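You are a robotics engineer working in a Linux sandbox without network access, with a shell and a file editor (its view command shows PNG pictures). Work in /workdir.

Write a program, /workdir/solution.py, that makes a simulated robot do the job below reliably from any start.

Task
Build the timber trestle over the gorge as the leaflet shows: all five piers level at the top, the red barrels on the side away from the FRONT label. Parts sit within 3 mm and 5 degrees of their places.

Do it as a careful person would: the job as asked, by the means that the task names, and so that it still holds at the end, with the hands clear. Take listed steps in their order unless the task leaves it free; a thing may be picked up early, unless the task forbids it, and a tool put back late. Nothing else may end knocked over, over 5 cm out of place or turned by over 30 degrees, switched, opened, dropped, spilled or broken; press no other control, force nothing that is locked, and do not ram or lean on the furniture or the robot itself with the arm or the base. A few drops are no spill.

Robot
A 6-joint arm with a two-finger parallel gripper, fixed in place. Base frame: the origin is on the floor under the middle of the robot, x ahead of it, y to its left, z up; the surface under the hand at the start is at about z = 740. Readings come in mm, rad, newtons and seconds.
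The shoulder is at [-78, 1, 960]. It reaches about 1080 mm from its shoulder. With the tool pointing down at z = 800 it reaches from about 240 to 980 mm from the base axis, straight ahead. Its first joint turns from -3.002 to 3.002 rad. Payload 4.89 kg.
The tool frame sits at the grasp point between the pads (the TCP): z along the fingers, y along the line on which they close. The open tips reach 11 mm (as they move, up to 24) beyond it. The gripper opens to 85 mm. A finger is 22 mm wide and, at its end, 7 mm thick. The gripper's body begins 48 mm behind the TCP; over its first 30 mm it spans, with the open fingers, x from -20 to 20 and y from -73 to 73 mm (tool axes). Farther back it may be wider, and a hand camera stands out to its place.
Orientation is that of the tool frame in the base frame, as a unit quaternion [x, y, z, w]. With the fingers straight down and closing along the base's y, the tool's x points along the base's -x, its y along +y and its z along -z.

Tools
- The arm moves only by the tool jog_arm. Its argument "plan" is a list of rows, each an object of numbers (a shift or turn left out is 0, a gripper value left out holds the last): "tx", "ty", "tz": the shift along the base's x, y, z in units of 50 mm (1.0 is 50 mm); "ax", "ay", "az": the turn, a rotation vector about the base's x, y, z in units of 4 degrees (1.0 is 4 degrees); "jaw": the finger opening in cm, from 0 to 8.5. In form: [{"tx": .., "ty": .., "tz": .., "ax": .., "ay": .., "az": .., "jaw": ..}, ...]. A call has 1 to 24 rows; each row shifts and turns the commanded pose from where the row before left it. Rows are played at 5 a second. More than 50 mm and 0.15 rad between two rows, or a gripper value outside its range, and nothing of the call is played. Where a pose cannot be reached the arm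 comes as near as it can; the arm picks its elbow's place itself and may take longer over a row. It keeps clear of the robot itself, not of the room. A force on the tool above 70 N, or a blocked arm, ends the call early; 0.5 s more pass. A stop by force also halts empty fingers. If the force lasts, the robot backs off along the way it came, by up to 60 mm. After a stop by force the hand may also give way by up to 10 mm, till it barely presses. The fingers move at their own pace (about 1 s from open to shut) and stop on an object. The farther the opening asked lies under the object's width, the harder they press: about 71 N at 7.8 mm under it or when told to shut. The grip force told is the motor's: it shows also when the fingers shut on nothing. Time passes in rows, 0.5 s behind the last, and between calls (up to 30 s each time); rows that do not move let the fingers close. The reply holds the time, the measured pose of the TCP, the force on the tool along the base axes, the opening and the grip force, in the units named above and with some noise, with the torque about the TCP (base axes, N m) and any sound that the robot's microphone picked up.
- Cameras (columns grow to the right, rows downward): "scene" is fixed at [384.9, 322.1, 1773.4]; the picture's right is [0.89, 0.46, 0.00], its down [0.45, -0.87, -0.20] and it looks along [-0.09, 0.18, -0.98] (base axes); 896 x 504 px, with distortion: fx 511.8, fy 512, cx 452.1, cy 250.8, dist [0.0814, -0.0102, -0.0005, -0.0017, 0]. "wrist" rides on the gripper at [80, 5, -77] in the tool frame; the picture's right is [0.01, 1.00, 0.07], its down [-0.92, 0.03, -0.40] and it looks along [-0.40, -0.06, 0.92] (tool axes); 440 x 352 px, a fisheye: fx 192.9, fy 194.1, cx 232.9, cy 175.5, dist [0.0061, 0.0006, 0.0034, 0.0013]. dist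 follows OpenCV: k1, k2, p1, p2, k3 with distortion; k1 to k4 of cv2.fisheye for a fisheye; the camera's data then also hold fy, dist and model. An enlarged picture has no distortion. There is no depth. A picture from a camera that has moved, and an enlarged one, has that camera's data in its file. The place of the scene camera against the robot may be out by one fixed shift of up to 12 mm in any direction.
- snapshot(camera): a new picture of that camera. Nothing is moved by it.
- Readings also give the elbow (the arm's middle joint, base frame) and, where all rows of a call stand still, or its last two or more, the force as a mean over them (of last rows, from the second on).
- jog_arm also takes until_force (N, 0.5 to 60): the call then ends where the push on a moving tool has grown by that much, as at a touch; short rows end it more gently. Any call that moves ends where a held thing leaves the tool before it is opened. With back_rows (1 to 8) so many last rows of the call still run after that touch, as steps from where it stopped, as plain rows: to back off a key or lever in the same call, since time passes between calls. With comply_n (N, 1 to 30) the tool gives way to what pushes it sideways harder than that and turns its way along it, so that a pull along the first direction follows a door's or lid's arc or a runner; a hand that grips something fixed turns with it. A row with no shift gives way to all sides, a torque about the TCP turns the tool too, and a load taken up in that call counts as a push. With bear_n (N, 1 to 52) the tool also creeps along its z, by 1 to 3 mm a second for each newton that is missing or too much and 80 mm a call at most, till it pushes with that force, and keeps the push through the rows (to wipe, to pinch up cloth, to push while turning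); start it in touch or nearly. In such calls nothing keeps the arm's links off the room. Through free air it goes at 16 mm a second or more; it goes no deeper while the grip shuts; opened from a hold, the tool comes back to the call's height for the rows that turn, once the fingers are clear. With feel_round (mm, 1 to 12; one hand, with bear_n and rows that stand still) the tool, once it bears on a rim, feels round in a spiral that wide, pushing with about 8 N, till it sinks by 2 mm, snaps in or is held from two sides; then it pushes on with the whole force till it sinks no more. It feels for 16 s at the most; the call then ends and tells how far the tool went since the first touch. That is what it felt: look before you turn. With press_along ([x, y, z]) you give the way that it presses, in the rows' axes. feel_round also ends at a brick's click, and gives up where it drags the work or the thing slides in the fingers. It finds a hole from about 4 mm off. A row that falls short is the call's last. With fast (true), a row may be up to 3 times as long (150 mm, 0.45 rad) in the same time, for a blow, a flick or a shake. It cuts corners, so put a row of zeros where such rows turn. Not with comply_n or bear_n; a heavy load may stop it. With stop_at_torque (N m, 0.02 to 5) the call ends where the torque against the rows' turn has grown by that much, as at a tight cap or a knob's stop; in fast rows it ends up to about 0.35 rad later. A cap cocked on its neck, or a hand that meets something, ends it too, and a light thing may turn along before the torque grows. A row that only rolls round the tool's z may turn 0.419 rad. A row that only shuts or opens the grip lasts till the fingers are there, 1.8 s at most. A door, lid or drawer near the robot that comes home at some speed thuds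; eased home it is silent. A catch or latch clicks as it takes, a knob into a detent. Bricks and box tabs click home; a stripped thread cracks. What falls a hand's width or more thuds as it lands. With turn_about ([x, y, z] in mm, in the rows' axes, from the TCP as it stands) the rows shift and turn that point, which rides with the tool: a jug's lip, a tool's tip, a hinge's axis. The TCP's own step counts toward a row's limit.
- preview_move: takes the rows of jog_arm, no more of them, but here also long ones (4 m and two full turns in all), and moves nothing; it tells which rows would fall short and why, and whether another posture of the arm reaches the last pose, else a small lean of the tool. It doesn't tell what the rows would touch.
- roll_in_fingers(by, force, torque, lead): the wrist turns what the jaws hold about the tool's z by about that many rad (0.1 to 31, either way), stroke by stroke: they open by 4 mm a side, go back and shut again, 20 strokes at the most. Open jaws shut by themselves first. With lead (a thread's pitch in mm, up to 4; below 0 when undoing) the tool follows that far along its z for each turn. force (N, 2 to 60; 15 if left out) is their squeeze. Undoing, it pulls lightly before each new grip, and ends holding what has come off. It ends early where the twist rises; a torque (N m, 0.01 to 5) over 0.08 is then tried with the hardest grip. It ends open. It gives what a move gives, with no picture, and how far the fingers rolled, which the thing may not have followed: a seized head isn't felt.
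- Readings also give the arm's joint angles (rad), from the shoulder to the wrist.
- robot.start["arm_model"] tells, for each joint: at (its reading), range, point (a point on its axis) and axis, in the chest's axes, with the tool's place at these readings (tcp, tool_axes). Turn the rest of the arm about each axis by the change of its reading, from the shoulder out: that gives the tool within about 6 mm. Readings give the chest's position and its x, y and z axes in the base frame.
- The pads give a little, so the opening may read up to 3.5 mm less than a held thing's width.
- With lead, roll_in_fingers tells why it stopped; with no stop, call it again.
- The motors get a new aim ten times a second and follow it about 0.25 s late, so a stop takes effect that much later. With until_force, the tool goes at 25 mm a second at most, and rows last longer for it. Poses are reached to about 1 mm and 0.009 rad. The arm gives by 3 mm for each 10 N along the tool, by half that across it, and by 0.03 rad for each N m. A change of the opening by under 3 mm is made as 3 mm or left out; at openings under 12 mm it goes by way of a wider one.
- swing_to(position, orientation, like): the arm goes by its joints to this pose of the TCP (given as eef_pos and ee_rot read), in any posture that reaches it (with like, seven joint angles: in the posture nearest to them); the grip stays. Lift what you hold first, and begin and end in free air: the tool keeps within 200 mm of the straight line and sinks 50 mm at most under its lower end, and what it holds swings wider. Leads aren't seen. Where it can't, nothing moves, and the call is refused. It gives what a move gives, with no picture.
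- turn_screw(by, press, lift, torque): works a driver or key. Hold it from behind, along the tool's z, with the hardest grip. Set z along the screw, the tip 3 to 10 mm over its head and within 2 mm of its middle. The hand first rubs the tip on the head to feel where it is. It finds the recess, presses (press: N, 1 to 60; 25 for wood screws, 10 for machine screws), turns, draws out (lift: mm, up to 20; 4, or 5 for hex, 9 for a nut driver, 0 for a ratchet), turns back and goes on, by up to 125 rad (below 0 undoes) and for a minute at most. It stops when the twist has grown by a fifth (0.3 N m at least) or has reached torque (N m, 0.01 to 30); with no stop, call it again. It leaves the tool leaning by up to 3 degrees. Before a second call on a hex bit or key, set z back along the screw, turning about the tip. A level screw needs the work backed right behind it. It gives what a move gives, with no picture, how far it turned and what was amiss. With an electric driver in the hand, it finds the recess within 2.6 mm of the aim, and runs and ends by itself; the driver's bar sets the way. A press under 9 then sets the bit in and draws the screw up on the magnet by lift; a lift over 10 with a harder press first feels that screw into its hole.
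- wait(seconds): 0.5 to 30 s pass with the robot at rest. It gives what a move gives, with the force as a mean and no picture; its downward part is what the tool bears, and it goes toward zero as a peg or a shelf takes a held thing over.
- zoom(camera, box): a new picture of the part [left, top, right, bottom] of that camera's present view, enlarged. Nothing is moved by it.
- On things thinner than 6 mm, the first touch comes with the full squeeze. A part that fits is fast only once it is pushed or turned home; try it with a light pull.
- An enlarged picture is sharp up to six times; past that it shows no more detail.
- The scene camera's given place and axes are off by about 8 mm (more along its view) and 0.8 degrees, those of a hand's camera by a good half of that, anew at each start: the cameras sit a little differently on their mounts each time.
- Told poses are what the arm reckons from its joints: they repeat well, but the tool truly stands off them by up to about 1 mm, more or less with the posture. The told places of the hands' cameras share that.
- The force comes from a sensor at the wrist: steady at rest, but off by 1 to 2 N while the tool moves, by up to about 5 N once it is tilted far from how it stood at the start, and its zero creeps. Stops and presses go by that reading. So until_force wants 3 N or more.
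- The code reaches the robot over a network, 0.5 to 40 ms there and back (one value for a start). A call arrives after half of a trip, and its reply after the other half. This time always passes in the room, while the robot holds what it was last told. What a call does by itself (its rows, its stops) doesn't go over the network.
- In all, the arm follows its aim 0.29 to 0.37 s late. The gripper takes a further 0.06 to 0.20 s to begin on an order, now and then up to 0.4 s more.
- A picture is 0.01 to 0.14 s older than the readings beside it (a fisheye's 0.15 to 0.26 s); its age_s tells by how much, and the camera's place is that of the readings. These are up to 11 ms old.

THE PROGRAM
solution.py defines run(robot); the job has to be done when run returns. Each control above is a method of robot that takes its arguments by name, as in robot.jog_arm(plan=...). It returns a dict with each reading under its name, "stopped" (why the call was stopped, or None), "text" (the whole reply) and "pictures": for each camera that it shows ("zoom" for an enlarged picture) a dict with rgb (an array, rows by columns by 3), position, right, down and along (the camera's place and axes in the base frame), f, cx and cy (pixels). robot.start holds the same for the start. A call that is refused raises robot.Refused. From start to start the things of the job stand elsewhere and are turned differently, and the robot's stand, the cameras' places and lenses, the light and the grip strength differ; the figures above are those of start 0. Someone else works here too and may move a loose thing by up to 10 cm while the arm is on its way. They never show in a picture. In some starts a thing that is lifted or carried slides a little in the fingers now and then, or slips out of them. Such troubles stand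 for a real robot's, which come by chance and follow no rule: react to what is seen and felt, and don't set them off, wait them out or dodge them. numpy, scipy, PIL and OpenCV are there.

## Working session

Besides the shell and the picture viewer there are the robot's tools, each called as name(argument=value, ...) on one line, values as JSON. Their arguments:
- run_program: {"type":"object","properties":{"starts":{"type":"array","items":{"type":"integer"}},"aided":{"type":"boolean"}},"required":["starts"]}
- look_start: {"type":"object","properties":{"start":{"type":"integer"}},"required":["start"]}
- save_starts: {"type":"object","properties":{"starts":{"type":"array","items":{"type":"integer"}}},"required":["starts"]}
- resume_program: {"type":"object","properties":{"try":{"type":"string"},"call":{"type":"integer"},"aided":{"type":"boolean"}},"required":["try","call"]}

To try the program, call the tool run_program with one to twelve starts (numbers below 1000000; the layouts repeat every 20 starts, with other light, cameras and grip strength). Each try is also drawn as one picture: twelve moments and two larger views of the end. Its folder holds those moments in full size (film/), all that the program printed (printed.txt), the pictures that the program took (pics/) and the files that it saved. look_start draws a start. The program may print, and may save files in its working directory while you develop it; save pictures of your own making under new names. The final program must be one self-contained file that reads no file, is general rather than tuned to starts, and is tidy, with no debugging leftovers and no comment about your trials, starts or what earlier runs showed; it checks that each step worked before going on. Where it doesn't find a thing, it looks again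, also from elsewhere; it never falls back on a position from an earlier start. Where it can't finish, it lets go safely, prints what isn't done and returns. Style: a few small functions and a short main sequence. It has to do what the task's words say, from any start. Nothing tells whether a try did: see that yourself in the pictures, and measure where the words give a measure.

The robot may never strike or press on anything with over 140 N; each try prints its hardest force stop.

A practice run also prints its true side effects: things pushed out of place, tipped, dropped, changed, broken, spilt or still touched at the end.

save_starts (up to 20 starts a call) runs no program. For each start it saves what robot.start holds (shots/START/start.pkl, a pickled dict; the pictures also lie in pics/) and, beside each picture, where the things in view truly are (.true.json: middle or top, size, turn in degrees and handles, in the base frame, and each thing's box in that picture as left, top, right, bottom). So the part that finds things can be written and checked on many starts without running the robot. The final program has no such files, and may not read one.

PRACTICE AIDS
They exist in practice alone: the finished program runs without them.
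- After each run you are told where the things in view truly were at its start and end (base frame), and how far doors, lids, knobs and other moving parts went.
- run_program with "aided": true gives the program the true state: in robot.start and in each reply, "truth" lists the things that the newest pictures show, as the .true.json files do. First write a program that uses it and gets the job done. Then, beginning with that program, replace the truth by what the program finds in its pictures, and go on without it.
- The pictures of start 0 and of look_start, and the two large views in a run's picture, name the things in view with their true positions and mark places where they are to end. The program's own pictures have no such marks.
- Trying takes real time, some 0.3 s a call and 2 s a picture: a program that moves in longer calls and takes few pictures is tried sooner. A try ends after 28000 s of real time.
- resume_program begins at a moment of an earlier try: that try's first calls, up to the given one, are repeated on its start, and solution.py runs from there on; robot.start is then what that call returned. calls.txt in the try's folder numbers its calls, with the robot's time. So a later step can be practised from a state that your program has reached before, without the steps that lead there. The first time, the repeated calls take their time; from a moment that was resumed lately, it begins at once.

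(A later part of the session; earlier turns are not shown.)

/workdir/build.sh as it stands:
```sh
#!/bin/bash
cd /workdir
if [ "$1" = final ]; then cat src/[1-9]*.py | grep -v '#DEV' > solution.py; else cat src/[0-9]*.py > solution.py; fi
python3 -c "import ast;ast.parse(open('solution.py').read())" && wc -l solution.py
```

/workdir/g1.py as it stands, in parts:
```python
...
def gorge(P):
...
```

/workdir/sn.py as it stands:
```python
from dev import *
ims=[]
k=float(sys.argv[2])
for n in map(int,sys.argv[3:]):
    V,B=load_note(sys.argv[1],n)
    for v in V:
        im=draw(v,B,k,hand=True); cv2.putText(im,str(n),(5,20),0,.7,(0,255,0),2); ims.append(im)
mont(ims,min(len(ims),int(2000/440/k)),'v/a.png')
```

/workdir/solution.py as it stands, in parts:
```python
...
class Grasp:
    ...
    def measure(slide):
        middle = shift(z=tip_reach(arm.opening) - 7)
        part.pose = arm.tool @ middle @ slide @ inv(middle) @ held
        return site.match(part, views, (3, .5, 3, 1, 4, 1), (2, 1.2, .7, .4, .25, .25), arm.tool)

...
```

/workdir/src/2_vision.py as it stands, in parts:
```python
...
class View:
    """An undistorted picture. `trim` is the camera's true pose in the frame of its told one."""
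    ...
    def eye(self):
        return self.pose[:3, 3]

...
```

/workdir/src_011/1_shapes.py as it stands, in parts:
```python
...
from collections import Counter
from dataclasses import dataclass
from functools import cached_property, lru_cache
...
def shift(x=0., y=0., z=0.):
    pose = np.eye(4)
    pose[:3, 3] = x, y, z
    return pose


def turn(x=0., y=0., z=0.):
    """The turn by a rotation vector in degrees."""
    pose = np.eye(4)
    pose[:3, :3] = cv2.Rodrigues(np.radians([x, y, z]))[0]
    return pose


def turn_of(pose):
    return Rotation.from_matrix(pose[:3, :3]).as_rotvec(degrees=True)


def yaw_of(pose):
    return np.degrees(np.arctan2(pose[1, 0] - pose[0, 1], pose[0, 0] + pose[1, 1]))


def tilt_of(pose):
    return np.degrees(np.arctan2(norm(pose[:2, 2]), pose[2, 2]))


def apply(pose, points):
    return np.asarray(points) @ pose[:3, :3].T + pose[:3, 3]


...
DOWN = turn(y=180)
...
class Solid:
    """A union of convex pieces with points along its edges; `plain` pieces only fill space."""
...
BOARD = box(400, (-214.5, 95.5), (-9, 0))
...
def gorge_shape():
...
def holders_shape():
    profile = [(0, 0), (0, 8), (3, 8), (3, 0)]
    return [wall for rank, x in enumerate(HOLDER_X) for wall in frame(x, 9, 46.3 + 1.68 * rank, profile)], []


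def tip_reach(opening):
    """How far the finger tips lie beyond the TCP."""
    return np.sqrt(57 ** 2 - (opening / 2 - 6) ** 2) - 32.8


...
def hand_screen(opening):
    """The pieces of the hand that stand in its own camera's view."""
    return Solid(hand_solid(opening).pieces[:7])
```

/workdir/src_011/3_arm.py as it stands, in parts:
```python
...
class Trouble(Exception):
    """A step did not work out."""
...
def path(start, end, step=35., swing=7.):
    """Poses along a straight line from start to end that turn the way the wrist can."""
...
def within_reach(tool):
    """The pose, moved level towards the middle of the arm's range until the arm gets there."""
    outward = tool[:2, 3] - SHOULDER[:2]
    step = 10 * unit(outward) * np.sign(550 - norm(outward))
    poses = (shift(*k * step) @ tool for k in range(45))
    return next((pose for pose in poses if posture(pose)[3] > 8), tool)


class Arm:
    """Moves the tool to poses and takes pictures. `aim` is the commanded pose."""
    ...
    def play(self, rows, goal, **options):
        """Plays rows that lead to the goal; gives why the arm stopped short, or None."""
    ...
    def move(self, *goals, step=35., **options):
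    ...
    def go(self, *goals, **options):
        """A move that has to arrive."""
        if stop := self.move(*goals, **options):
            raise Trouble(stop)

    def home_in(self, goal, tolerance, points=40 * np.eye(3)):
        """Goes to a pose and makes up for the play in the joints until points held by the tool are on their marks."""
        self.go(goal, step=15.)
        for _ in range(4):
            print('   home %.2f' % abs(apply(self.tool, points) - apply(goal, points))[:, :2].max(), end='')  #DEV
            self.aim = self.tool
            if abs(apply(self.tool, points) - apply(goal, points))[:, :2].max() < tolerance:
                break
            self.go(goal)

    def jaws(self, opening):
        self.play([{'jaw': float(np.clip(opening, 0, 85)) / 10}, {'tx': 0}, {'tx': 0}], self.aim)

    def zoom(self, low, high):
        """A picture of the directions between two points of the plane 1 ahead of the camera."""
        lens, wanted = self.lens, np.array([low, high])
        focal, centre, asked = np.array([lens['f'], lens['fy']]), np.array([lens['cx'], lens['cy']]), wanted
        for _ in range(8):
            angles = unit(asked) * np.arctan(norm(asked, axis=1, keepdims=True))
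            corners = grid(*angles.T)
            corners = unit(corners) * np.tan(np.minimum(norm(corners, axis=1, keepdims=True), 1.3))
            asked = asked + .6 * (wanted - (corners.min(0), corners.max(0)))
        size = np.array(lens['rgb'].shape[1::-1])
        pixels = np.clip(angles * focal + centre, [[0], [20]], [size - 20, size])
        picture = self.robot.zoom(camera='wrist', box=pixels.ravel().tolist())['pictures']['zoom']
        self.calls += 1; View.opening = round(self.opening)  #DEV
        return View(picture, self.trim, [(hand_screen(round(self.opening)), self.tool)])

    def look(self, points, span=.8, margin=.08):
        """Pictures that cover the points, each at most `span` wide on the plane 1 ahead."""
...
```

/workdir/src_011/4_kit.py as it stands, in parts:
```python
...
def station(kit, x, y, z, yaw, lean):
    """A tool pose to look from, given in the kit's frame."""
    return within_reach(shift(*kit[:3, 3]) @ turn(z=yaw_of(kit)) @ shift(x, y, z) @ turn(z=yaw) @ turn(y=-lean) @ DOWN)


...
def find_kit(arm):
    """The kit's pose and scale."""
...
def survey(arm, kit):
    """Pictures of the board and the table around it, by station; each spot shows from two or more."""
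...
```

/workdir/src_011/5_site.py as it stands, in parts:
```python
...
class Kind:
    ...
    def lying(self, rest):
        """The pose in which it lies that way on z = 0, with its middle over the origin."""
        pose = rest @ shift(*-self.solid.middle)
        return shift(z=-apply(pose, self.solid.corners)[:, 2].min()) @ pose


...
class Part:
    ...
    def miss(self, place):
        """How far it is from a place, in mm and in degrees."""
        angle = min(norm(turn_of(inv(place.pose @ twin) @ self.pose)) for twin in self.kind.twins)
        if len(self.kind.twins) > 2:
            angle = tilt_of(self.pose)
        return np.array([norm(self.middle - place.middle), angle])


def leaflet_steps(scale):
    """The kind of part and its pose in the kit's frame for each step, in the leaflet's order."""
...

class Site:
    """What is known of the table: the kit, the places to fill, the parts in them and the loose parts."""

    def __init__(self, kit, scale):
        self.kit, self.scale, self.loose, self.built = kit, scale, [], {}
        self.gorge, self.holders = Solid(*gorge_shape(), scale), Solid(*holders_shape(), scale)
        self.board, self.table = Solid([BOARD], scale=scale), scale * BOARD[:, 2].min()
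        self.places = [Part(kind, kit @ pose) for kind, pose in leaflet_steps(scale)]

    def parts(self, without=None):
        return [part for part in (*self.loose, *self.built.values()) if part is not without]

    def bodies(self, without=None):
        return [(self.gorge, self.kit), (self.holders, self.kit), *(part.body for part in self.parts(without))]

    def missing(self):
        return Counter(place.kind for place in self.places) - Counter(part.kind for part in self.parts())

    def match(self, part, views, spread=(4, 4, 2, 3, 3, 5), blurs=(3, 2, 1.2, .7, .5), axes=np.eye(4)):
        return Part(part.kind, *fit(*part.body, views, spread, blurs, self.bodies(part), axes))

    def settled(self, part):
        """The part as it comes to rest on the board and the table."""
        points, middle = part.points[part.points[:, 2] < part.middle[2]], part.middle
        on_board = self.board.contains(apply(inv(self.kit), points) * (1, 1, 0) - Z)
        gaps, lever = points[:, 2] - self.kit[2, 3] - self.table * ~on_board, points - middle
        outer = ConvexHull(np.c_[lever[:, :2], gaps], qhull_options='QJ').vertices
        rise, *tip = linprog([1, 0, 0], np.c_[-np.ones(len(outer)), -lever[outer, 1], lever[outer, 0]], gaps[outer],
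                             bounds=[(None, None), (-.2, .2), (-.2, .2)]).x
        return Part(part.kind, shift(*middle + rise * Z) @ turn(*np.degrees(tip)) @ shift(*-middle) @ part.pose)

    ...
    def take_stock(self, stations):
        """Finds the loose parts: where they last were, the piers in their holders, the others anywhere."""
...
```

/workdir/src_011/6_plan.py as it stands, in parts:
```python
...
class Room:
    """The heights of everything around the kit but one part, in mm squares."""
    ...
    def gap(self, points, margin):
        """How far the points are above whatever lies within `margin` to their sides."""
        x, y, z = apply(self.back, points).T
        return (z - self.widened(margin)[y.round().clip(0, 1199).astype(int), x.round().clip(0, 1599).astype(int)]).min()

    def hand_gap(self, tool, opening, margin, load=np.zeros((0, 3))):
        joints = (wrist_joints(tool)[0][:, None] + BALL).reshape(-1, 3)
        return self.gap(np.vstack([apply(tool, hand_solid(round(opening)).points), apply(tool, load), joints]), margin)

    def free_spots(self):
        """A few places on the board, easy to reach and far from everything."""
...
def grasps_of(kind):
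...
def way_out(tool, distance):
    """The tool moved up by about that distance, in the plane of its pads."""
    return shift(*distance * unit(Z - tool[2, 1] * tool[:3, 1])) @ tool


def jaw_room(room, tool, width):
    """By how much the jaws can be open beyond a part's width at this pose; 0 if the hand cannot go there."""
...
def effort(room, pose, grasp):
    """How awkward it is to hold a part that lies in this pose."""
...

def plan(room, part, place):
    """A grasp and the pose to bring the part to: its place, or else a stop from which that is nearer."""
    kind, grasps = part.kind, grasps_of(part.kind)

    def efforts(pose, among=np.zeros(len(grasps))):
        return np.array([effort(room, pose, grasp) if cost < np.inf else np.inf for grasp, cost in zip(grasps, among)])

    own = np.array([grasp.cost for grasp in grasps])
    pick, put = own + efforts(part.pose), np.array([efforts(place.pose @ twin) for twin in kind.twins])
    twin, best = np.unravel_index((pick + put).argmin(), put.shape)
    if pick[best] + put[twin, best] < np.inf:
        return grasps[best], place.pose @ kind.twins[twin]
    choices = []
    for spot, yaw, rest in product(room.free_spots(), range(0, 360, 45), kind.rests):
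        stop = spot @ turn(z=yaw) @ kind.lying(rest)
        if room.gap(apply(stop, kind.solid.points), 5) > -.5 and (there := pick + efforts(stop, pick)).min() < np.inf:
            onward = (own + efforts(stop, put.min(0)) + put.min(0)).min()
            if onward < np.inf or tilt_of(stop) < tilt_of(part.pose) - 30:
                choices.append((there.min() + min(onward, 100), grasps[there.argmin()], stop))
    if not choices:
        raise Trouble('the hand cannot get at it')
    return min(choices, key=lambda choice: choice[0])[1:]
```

```bash
cd /workdir && grep -E "^ (u8|u16|comply|feel)|gorge" runs/012_start11/printed.txt | cut -c1-200
```

```text
 u8 0.8 0 [[0.1, -40.4, 11.0], [0.2, 39.6, 10.9]] -> [[0.2, -40.3, -0.6], [0.3, 39.7, -0.4]] [0.2, 0.9, 0.8] [-0.11, 0.03, 0.02] stopped in row 6: the force on the tool  1.9s
   gorge 0.78 [ 0.3 -0.3 -0. ] -0.06
 u8 -0.8 0 [[-1.0, -40.0, 10.4], [-0.9, 40.0, 10.6]] -> [[-0.3, -39.1, -0.1], [-0.2, 40.9, 0.1]] [0.3, -1.3, 6.0] [0.03, 0.06, 0.01] None 1.9s
   gorge 0.77 [ 0.  -0.2  0. ] -0.08
 u8 0 1 [[0.1, -38.9, 10.7], [0.1, 41.1, 11.2]] -> [[0.3, -38.9, -0.7], [0.4, 41.1, -0.6]] [0.4, 0.3, 0.7] [-0.04, 0.07, 0.02] stopped in row 6: the force on the tool  2.0s
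   gorge 0.79 [-0.1 -0.3  0. ] -0.06
 u8 -1.2 -1 [[-1.3, -40.8, 11.0], [-1.2, 39.2, 11.0]] -> [[-0.2, -39.5, -0.5], [-0.1, 40.5, -0.1]] [0.0, 0.7, 1.2] [-0.05, -0.02, 0.0] stopped in row 6: the force on the tool  1.9s
   gorge 0.76 [-0.1 -0.2  0. ] -0.06
 u8 2 1.5 [[2.1, -38.4, 10.6], [2.2, 41.6, 10.7]] -> [[1.2, -38.1, 6.8], [1.3, 41.9, 7.1]] [-0.3, 0.7, 1.0] [-0.07, 0.04, 0.02] stopped in row 5: the force on the tool  1.4s
   gorge 0.78 [ 0.3 -0.3  0. ] -0.03
 u16 0.8 0 [[0.8, -39.7, 11.2], [0.5, 40.3, 11.1]] -> [[0.0, -38.8, -0.7], [-0.1, 41.2, -0.4]] [-2.9, -2.7, 10.3] [0.04, 0.15, -0.05] None 2.8s
   gorge 0.80 [ 0.  -0.6  0. ] 0.01
 u16 -0.8 0 [[-0.7, -40.2, 10.2], [-0.7, 39.8, 10.1]] -> [[-0.1, -39.3, -0.7], [-0.2, 40.7, -0.5]] [1.1, -0.1, 7.2] [0.12, -0.01, -0.03] None 2.9s
   gorge 0.75 [ 0.1 -0.8  0. ] 0.01
 u16 0 1 [[-0.1, -39.2, 10.9], [-0.1, 40.8, 11.0]] -> [[-0.3, -38.9, -0.5], [-0.3, 41.1, -0.4]] [0.2, -1.1, 6.5] [0.04, 0.08, 0.01] None 2.9s
   gorge 0.77 [ 0.1 -0.9  0. ] 0.06
 u16 -1.2 -1 [[-1.2, -41.3, 11.7], [-1.2, 38.7, 11.5]] -> [[-0.6, -39.5, -0.4], [-0.6, 40.5, -0.3]] [0.8, 3.5, 6.9] [-0.21, -0.06, 0.01] None 3.1s
   gorge 0.75 [-0.1 -1.4  0.1] 0.13
 u16 2 1.5 [[2.1, -38.4, 10.6], [2.2, 41.6, 10.8]] -> [[1.2, -37.8, 7.2], [1.3, 42.2, 7.4]] [-0.6, 0.3, 0.5] [-0.03, 0.0, -0.01] stopped in row 10: the force on the tool 2.5s
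   gorge 0.78 [-0.2 -1.1  0.1] 0.15
 comply 0.8 0 [[0.2, -40.0, 10.6], [0.4, 40.0, 10.6]] -> [[0.2, -39.8, -0.6], [0.4, 40.2, -0.6]] [-0.1, 0.3, 4.2] [0.02, 0.09, 0.03] None 2.9s
   gorge 0.78 [-0.1 -1.6  0.1] 0.15
 comply -0.8 0 [[-0.8, -39.9, 10.9], [-1.3, 40.1, 10.9]] -> [[-0.0, -39.5, -0.5], [-0.4, 40.5, -0.5]] [1.5, -0.3, 4.5] [0.03, 0.06, -0.03] None 2.9s
   gorge 0.76 [-0.1 -1.5  0.1] 0.15
 comply 0 1 [[0.4, -38.9, 11.0], [0.5, 41.1, 11.0]] -> [[0.2, -38.8, -0.7], [0.3, 41.2, -0.5]] [-0.2, -0.5, 5.2] [-0.21, 0.04, 0.01] None 2.9s
   gorge 0.78 [-0.1 -1.4  0.1] 0.15
 comply -1.2 -1 [[-0.9, -40.7, 11.1], [-1.4, 39.3, 11.1]] -> [[-0.4, -39.6, -0.4], [-0.5, 40.4, -0.2]] [-0.2, -0.5, 4.7] [-0.13, 0.06, -0.01] None 2.8s
   gorge 0.76 [-0.2 -1.6  0.1] 0.21
 comply 2 1.5 [[2.5, -39.2, 9.8], [2.5, 40.8, 10.2]] -> [[2.5, -38.0, 8.0], [2.5, 42.0, 8.2]] [0.1, 0.6, 1.9] [-0.05, 0.03, 0.01] stopped in row 9: the force on the tool  2.2s
   gorge 0.79 [-0.2 -1.7  0.1] 0.2
 feel 0.8 0 [[0.8, -39.5, 11.0], [0.8, 40.5, 10.8]] -> [[0.6, -41.0, -0.6], [0.5, 39.0, -0.0]] [0.4, -0.6, 0.2] [-0.22, 0.0, 0.01] stopped in row 4: it sank and bears agai 8.5s
   gorge 0.77 [-0.2 -3.7  0.1] 0.55
 feel -0.8 0 [[-0.5, -39.9, 11.5], [-0.5, 40.1, 11.3]] -> [[-1.8, -40.0, -0.6], [-2.0, 40.0, -0.4]] [0.4, 0.7, 1.1] [-0.06, 0.01, -0.01] stopped in row 4: it sank and bears agai 9.8s
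   gorge 0.73 [-1.3 -4.8  0. ] 0.69
 feel 0 1 [[-0.2, -39.2, 10.4], [-0.2, 40.8, 10.1]] -> [[0.4, -40.7, -0.7], [0.4, 39.3, -0.2]] [-0.3, 1.0, 0.4] [-0.08, -0.03, 0.0] stopped in row 4: it sank and bears agai 7.5s
   gorge 0.76 [-1.3 -5.7  0. ] 0.89
 feel -1.2 -1 [[-1.2, -40.7, 10.7], [-1.2, 39.3, 10.8]] -> [[0.5, -38.7, -0.5], [-0.5, 41.3, -0.7]] [-0.6, -3.0, 0.5] [-0.12, 0.03, -0.35] None 19.1s
   gorge 0.77 [-1.5 -5.4  0. ] 0.87
 feel 2 1.5 [[2.2, -38.4, 10.9], [2.0, 41.6, 10.9]] -> [[0.4, -39.3, -1.8], [0.4, 40.7, -0.8]] [-0.1, 0.8, 1.5] [-0.05, 0.04, 0.02] stopped in row 4: it sank and bears agai 5.5s
   gorge 0.77 [-1.6 -5.5  0.1] 0.91
```

```bash
cd /workdir && export OMP_NUM_THREADS=1 OPENBLAS_NUM_THREADS=1 && python3 sn.py 011_start0 1.1 13 14 7 38 28 1
```

```text
(no output)
```

View /workdir/v/a.png

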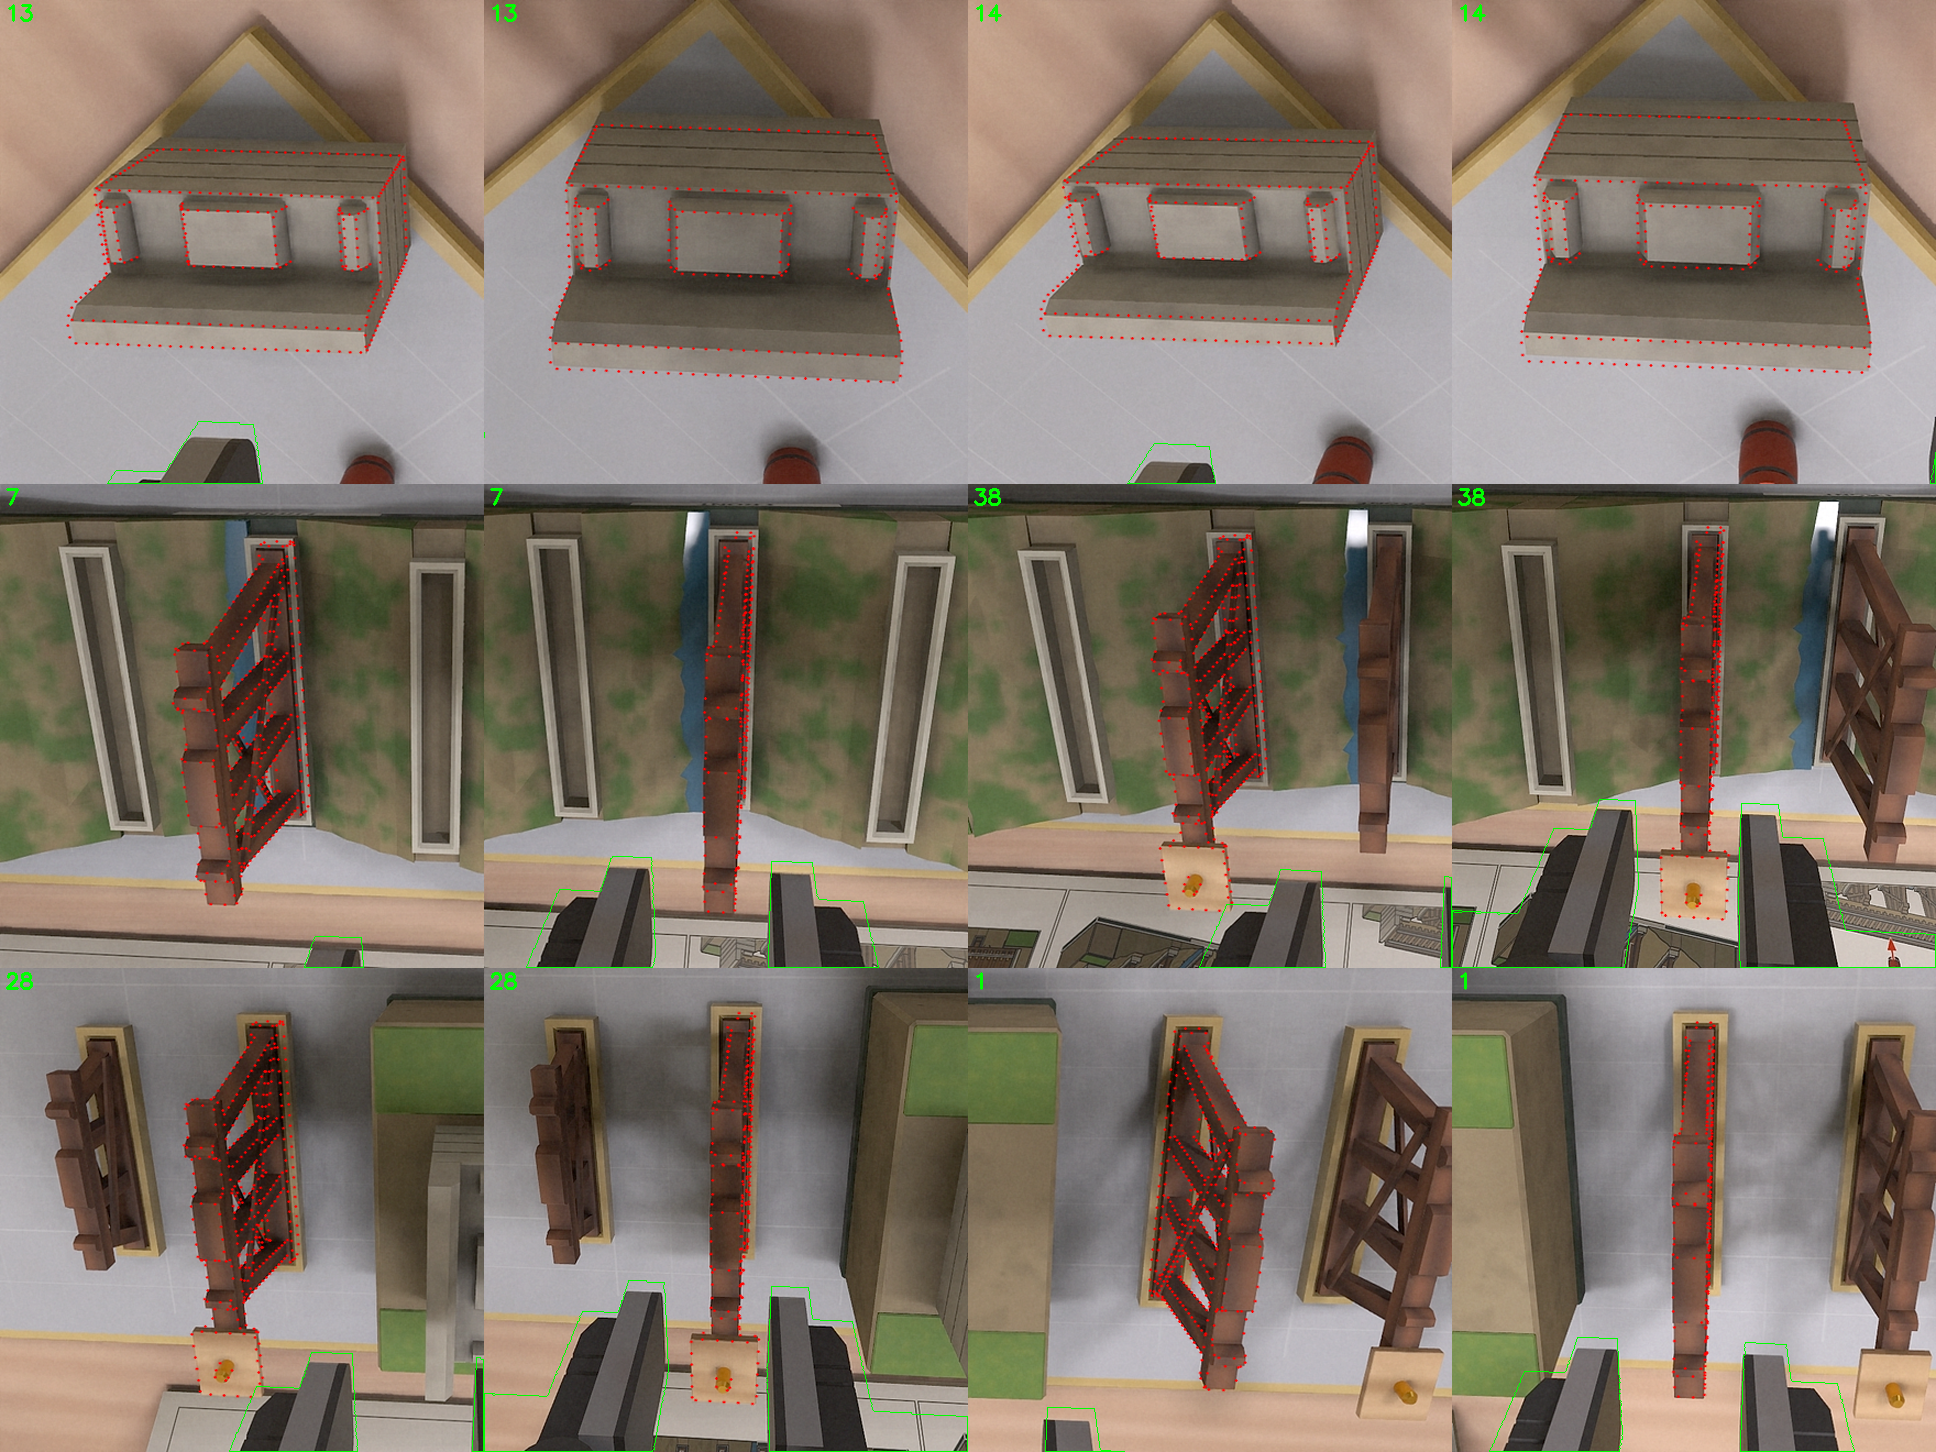

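```bash
cd /workdir && cat > src/0_dev.py <<'E'
import time, pickle  #DEV
T0, NOTES = time.time(), []  #DEV
def pack(views): return [dict(rgb=v.rgb, f=v.f, centre=v.centre, told=v.told, tool=v.screens[0][1], opening=v.opening) for v in views]  #DEV
def note(tag, views, site, before, seen, text, **more):  #DEV
    NOTES.append(tag); n = len(NOTES); print('  [%d] %s %s' % (n, tag, text))  #DEV
    state = dict(kit=site.kit, scale=site.scale, gorge=site.gorge.pose, loose=[(p.kind.name, p.pose) for p in site.loose], built=[(site.places.index(k), p.pose) for k, p in site.built.items()])  #DEV
    pickle.dump(dict(tag=tag, views=pack(views), trim=views[0].trim if views else None, state=state, kind=seen and seen.kind.name, before=before, seen=seen and seen.pose, **more), open('n%03d.pkl' % n, 'wb'))  #DEV
E
python3 - <<'E'
def sub(f,a,b):
    s=open(f).read(); assert s.count(a)==1,(f,a,s.count(a)); open(f,'w').write(s.replace(a,b))
f='src/3_arm.py'; s=open(f).read()
sub(f,s[s.index('    def home_in'):s.index('    def jaws')],'''    def home_in(self, *goals):
        """Goes through poses, making up at each for what the play in the joints left it off by at the last."""
        for goal in goals:
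            self.aim = self.tool
            self.go(goal, step=15.)

''')
sub(f,'''        self.calls += 1; View.opening = round(self.opening)  #DEV
        return View(picture''','''        self.calls += 1; v = View(picture, self.trim, [(hand_screen(round(self.opening)), self.tool)]); v.opening = round(self.opening); return v  #DEV
        return View(picture''')
f='src/5_site.py'; s=open(f).read()
sub(f,s[s.index('class Site'):s.index('    def missing')],'''class Site:
    """What is known of the table: the board, the gorge, its places, the parts in them and the loose parts."""

    def __init__(self, kit, scale):
        self.kit, self.scale, self.loose, self.built = kit, scale, [], {}
        self.gorge = Part(Kind('gorge', Solid(*gorge_shape(), scale), [np.eye(4)], [], [], 0, .4, 0), kit)
        self.holders, self.board = Solid(*holders_shape(), scale), Solid([BOARD], scale=scale)
        self.table = scale * BOARD[:, 2].min()
        self.places = [Part(kind, kit @ pose) for kind, pose in leaflet_steps(scale)]

    def parts(self):
        return [*self.loose, *self.built.values()]

    def bodies(self, without=None):
        return [(self.holders, self.kit), *(part.body for part in (self.gorge, *self.parts()) if part is not without)]

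''')
sub(f,'''    def settled(self''','''    def measure(self, part, views, spread, axes=np.eye(4)):
        """A close match. Strong edges nearby can draw a wide search off, so narrow ones go first."""
        blurs = (2.5, 1.5, 1, .6, .4, .3, .3)
        matches = [self.match(part, views, spread, blurs[first:], axes) for first in (4, 2, 0)]
        return max(matches, key=lambda match: match.score - .015 * matches.index(match))

    def follow_gorge(self, pose):
        """The gorge stands loose: it takes its places and what is built along."""
        moved = pose @ inv(self.gorge.pose)
        for part in (self.gorge, *self.places, *self.built.values()):
            part.pose = moved @ part.pose

    def settled(self''')
f='src/6_plan.py'; s=open(f).read()
sub(f,s[s.index('def plan'):],'''def plan(room, part, place):
    """A grasp and the seat to bring the part to: its place, or else a stop from which that is nearer.
    The part's pose is changed to the twin that the grasp is meant for."""
    kind, grasps = part.kind, grasps_of(part.kind)

    def efforts(pose, among=np.zeros(len(grasps))):
        return np.array([effort(room, pose, grasp) if cost < np.inf else np.inf for grasp, cost in zip(grasps, among)])

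    own, put = np.array([grasp.cost for grasp in grasps]), 2 * efforts(place.pose)
    direct = np.array([own + efforts(part.pose @ twin, put) + put for twin in kind.twins])
    if direct.min() < np.inf:
        twin, best = np.unravel_index(direct.argmin(), direct.shape)
        part.pose = part.pose @ kind.twins[twin]
        return replace(grasps[best]), place
    pick, choices = own + efforts(part.pose), []
    for spot, yaw, rest in product(room.free_spots(), range(0, 360, 45), kind.rests):
        stop = Part(kind, spot @ turn(z=yaw) @ kind.lying(rest))
        if room.gap(stop.points, 5) > -.5 and (there := pick + efforts(stop.pose, pick)).min() < np.inf:
            onward = (own + efforts(stop.pose, put) + put).min()
            if onward < np.inf or tilt_of(stop.pose) < tilt_of(part.pose) - 30:
                choices.append((there.min() + min(onward, 100), replace(grasps[there.argmin()]), stop))
    if not choices:
        raise Trouble('the hand cannot get at it')
    return min(choices, key=lambda choice: choice[0])[1:]
''')
sub('src/1_shapes.py','from dataclasses import dataclass','from dataclasses import dataclass, replace')
E
cat > src/7_work.py <<'E'


# ---------------------------------------------------------------- handling

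IN_PLACE = (2.2, 3.5)    # mm, degrees


def travel(arm, room, goal, load=np.zeros((0, 3))):
    """Goes up, across above everything, and down to the goal."""
    for height in np.arange(0, 420, 15) + min(arm.aim[2, 3], goal[2, 3]):
        ends = [within_reach(shift(z=max(height - pose[2, 3], 0)) @ pose) for pose in (arm.aim, goal)]
        if all(room.hand_gap(pose, arm.opening, 12, load) > 12 for pose in path(*ends, step=20.)):
            break
    arm.go(*ends, goal, step=25. if len(load) else 35.)


def go_beside(arm, room, tool, aside, up, load=np.zeros((0, 3))):
    """Goes to a free place above a tool pose and along its closing line, counted towards the front."""
    side = np.sign((apply(room.site.kit, (0, -300, 0)) - tool[:3, 3]) @ tool[:3, 1] + .01)
    pose = within_reach(shift(z=up) @ tool @ shift(y=aside * side))
    travel(arm, room, within_reach(shift(z=max(15 - room.hand_gap(pose, arm.opening, 12, load), 0)) @ pose), load)


def track_gorge(arm, site, seat):
    """Measures the gorge around one of its places."""
    points = site.gorge.points
    reach = seat.kind.solid.radius + 60
    views = arm.look(points[norm((points - seat.middle)[:, :2], axis=1) < reach], span=1., margin=.03)
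    seen = site.measure(site.gorge, views, (2, 2, .5, .01, .01, .5))
    note('gorge', views, site, site.gorge.pose, seen, 'n%d score %.2f off %s %.2f' % (len(views), seen.score, (apply(seen.pose @ inv(site.gorge.pose), seat.middle) - seat.middle).round(1), yaw_of(seen.pose @ inv(site.gorge.pose))))  #DEV
    if seen.score < seen.kind.least:
        raise Trouble('the gorge is not where it was')
    site.follow_gorge(seen.pose)


def inspect(arm, site, part, tool):
    """Measures a part from two places above a tool pose."""
    room, views = Room(site), []
    for aside, up in ((55, 75), (-40, 55)):
        go_beside(arm, room, tool, aside, up)
        views += arm.look(part.points)
    seen = site.measure(part, views, (3, 3, 2, 2, 2, 3))
    note('inspect', views, site, part.pose, seen, 'n%d score %.2f moved %s' % (len(views), seen.score, seen.miss(part).round(1)))  #DEV
    if seen.score < part.kind.least + .06:
        raise Trouble('it is not where it was')
    part.pose = seen.pose


def size_up(arm, site, part, place):
    """Looks at a part closely; gives the grasp for it and the seat to bring it to."""
    room = Room(site, part)
    for _ in range(3):
        grasp, seat = plan(room, part, place)
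        planned = replace(part)
        print('  plan: width %.1f cost %.1f lean %.0f -> %.0f, to place %s' % (grasp.width, grasp.cost, tilt_of(part.pose @ grasp.pose @ DOWN), tilt_of(seat.pose @ grasp.pose @ DOWN), seat.miss(place).round()))  #DEV
        arm.jaws(grasp.width + jaw_room(room, part.pose @ grasp.pose, grasp.width))
        inspect(arm, site, part, part.pose @ grasp.pose)
        if (part.miss(planned) < (2.5, 4)).all():
            return grasp, seat
    raise Trouble('it could not be measured')


def pick_up(arm, site, part, grasp):
    tool = part.pose @ grasp.pose
    travel(arm, Room(site, part), way_out(tool, 34))
    arm.home_in(way_out(tool, 28))
    if arm.move(tool, step=5., until_force=12):
        raise Trouble('the fingers met something')
    arm.jaws(grasp.width - 6.5)
    print('  width %.1f of %.1f, force %.0f' % (arm.opening, grasp.width, arm.reading['finger_force']))  #DEV
    if not arm.holds(grasp.width):
        raise Trouble('the fingers did not shut on it')
    arm.go(way_out(tool, 30), step=10.)


def measure_grasp(arm, site, part, grasp):
    """Sees how the part sits in the fingers, where it may have slid."""
    def slid(x, z, angle):
        tips = arm.tool @ shift(z=tip_reach(arm.opening) - 7)
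        part.pose = tips @ shift(x, 0, z) @ turn(y=angle) @ inv(tips) @ arm.tool @ inv(grasp.pose)
        return site.measure(part, views, (3, .4, 3, .7, 4, .5), arm.tool)

    views = arm.look(apply(arm.tool @ inv(grasp.pose), part.kind.solid.points))
    seen = slid(0, 0, 0)
    first = seen.score  #DEV
    if seen.score < part.kind.least + .2 or (seen.miss(part) > 2).any():
        best = max((slid(*slide) for slide in product((-7, 0, 7), (-3, 3), (-20, -10, 0, 10, 20))), key=lambda match: match.score)
        seen = best if best.score > seen.score + .03 else seen
    note('held', views, site, arm.tool @ inv(grasp.pose), seen, 'n%d score %.2f/%.2f slid %s %s' % (len(views), first, seen.score, (inv(arm.tool) @ seen.pose - inv(grasp.pose))[:3, 3].round(1), turn_of(inv(arm.tool) @ seen.pose @ grasp.pose).round(1)))  #DEV
    part.pose, grasp.pose = seen.pose, inv(seen.pose) @ arm.tool


def set_down(arm, site, part, grasp, seat):
    """Carries the held part to a seat, lowers it until it sits there, and lets go."""
    room, depth = Room(site, part), part.kind.depth
    for attempt in range(4):
        load = apply(inv(grasp.pose), part.kind.solid.points)
        go_beside(arm, room, seat.pose @ grasp.pose, 27, depth + 16, load)
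        measure_grasp(arm, site, part, grasp)
        if seat in site.places:
            track_gorge(arm, site, seat)
        tool = seat.pose @ grasp.pose
        travel(arm, room, shift(z=depth + 16) @ tool, load)
        arm.home_in(*(shift(z=depth + height) @ tool for height in (12, 8, 4)))
        part.pose = arm.tool @ inv(grasp.pose); print('  hover: off', abs(part.points - seat.points)[:, :2].max(0).round(1), end='')  #DEV
        stop = arm.move(shift(z=-4) @ tool, step=2., until_force=10)
        if attempt and arm.tool[2, 3] > tool[2, 3] + 2.5 and arm.holds(grasp.width):
            print(' feel from %.1f' % (arm.tool - tool)[2, 3], end='')  #DEV
            arm.feel_in()
        print('  down: off', (arm.tool - tool)[:3, 3].round(1), turn_of(arm.tool @ inv(tool)).round(1), arm.reading['force'], str(stop)[15:50])  #DEV
        if not arm.holds(grasp.width):
            raise Trouble('it slipped out of the fingers')
        if arm.tool[2, 3] < tool[2, 3] + 1.8:
            arm.jaws(grasp.width + max(jaw_room(room, arm.tool, grasp.width), 5))
            part.pose = seat.pose
            return arm.go(way_out(arm.aim, 30), step=10.)
        arm.go(shift(z=depth + 16) @ tool, step=10.)
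    raise Trouble('it does not go into its seat')


def fill(arm, site, place):
    """Brings the nearest fitting part to a place or, where one grasp cannot do that, a step nearer."""
    parts = [part for part in site.loose if part.kind is place.kind]
    if not parts:
        raise Trouble('it was not found')
    part = min(parts, key=lambda part: norm(part.middle - place.middle))
    grasp, seat = size_up(arm, site, part, place)
    if (part.miss(place) > IN_PLACE).any():
        origin = replace(part)
        try:
            pick_up(arm, site, part, grasp)
            set_down(arm, site, part, grasp, seat)
        except Trouble as trouble:
            print('  !! %s at %s' % (trouble, apply(inv(site.kit), arm.tool[:3, 3]).round()), arm.opening, arm.reading['finger_force'], arm.reading.get('sound'))  #DEV
            if arm.holds(grasp.width):
                set_down(arm, site, part, grasp, origin)
            raise
        inspect(arm, site, part, seat.pose @ grasp.pose)
    if seat is place:
        track_gorge(arm, site, place)
    print('  miss', part.miss(place).round(1))  #DEV
    if (part.miss(place) < IN_PLACE).all():
        site.loose.remove(part)
        site.built[place] = part


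def look_round(arm, site):
    stations = survey(arm, site.kit)
    note('survey', sum(stations, []), site, None, None, '', sizes=[len(s) for s in stations])  #DEV
    site.take_stock(stations)
    print('missing', [k.name for k in site.missing()], [(p.kind.name, apply(inv(site.kit), p.middle).round().tolist(), round(tilt_of(p.pose)), round(float(p.score), 2)) for p in site.loose])  #DEV


def run(robot):
    arm = Arm(robot)
    site = Site(*find_kit(arm))
    look_round(arm, site)
    troubles = []  #DEV
    for place in site.places:
        for _ in range(4):
            print(place.kind.name, 'call', arm.calls, 't %.0f' % (time.time() - T0))  #DEV
            try:
                fill(arm, site, place)
            except Trouble as trouble:
                print(f'{place.kind.name}: {trouble}')
                troubles.append((place.kind.name, str(trouble)[:50], arm.calls))  #DEV
                arm.jaws(arm.opening + 10)
                arm.move(within_reach(shift(z=100) @ arm.aim))
                look_round(arm, site)
            if place in site.built:
                break
        else:
            break
    arm.move(within_reach(shift(z=200) @ arm.aim))
    note('final', sum(survey(arm, site.kit), []), site, None, None, '')  #DEV
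    arm.move(station(site.kit, -200, -300, 320, 90, 0))
    print('\n' * 2500, 'BUILT', len(site.built), troubles, 't %.0f' % (time.time() - T0))  #DEV
E
python3 - <<'E'
def sub(f,a,b):
    s=open(f).read(); assert s.count(a)==1,(f,a,s.count(a)); open(f,'w').write(s.replace(a,b))
sub('src/3_arm.py','''    def jaws(self''','''    def feel_in(self):
        """Lets a part that bears on the rim of its seat feel its way in."""
        self.play([{'tx': 0}] * 4, self.aim, bear_n=10, feel_round=2.5)
        self.aim = self.tool

    def holds(self, width):
        return -3.8 < self.opening - width < 1.3

    def jaws(self''')
E
./build.sh; python3 - <<'E'
import pickle
s=pickle.load(open('/workdir/shots/0/start.pkl','rb')); print(list(s))
E
```

```text
1132 solution.py
['stopped', 'text', 'time_s', 'eef_pos', 'ee_rot', 'force', 'ft_torque', 'gripper_width', 'finger_force', 'joint angles', 'elbow', 'chest position', 'chest axes', 'pictures', 'arm_model']
```

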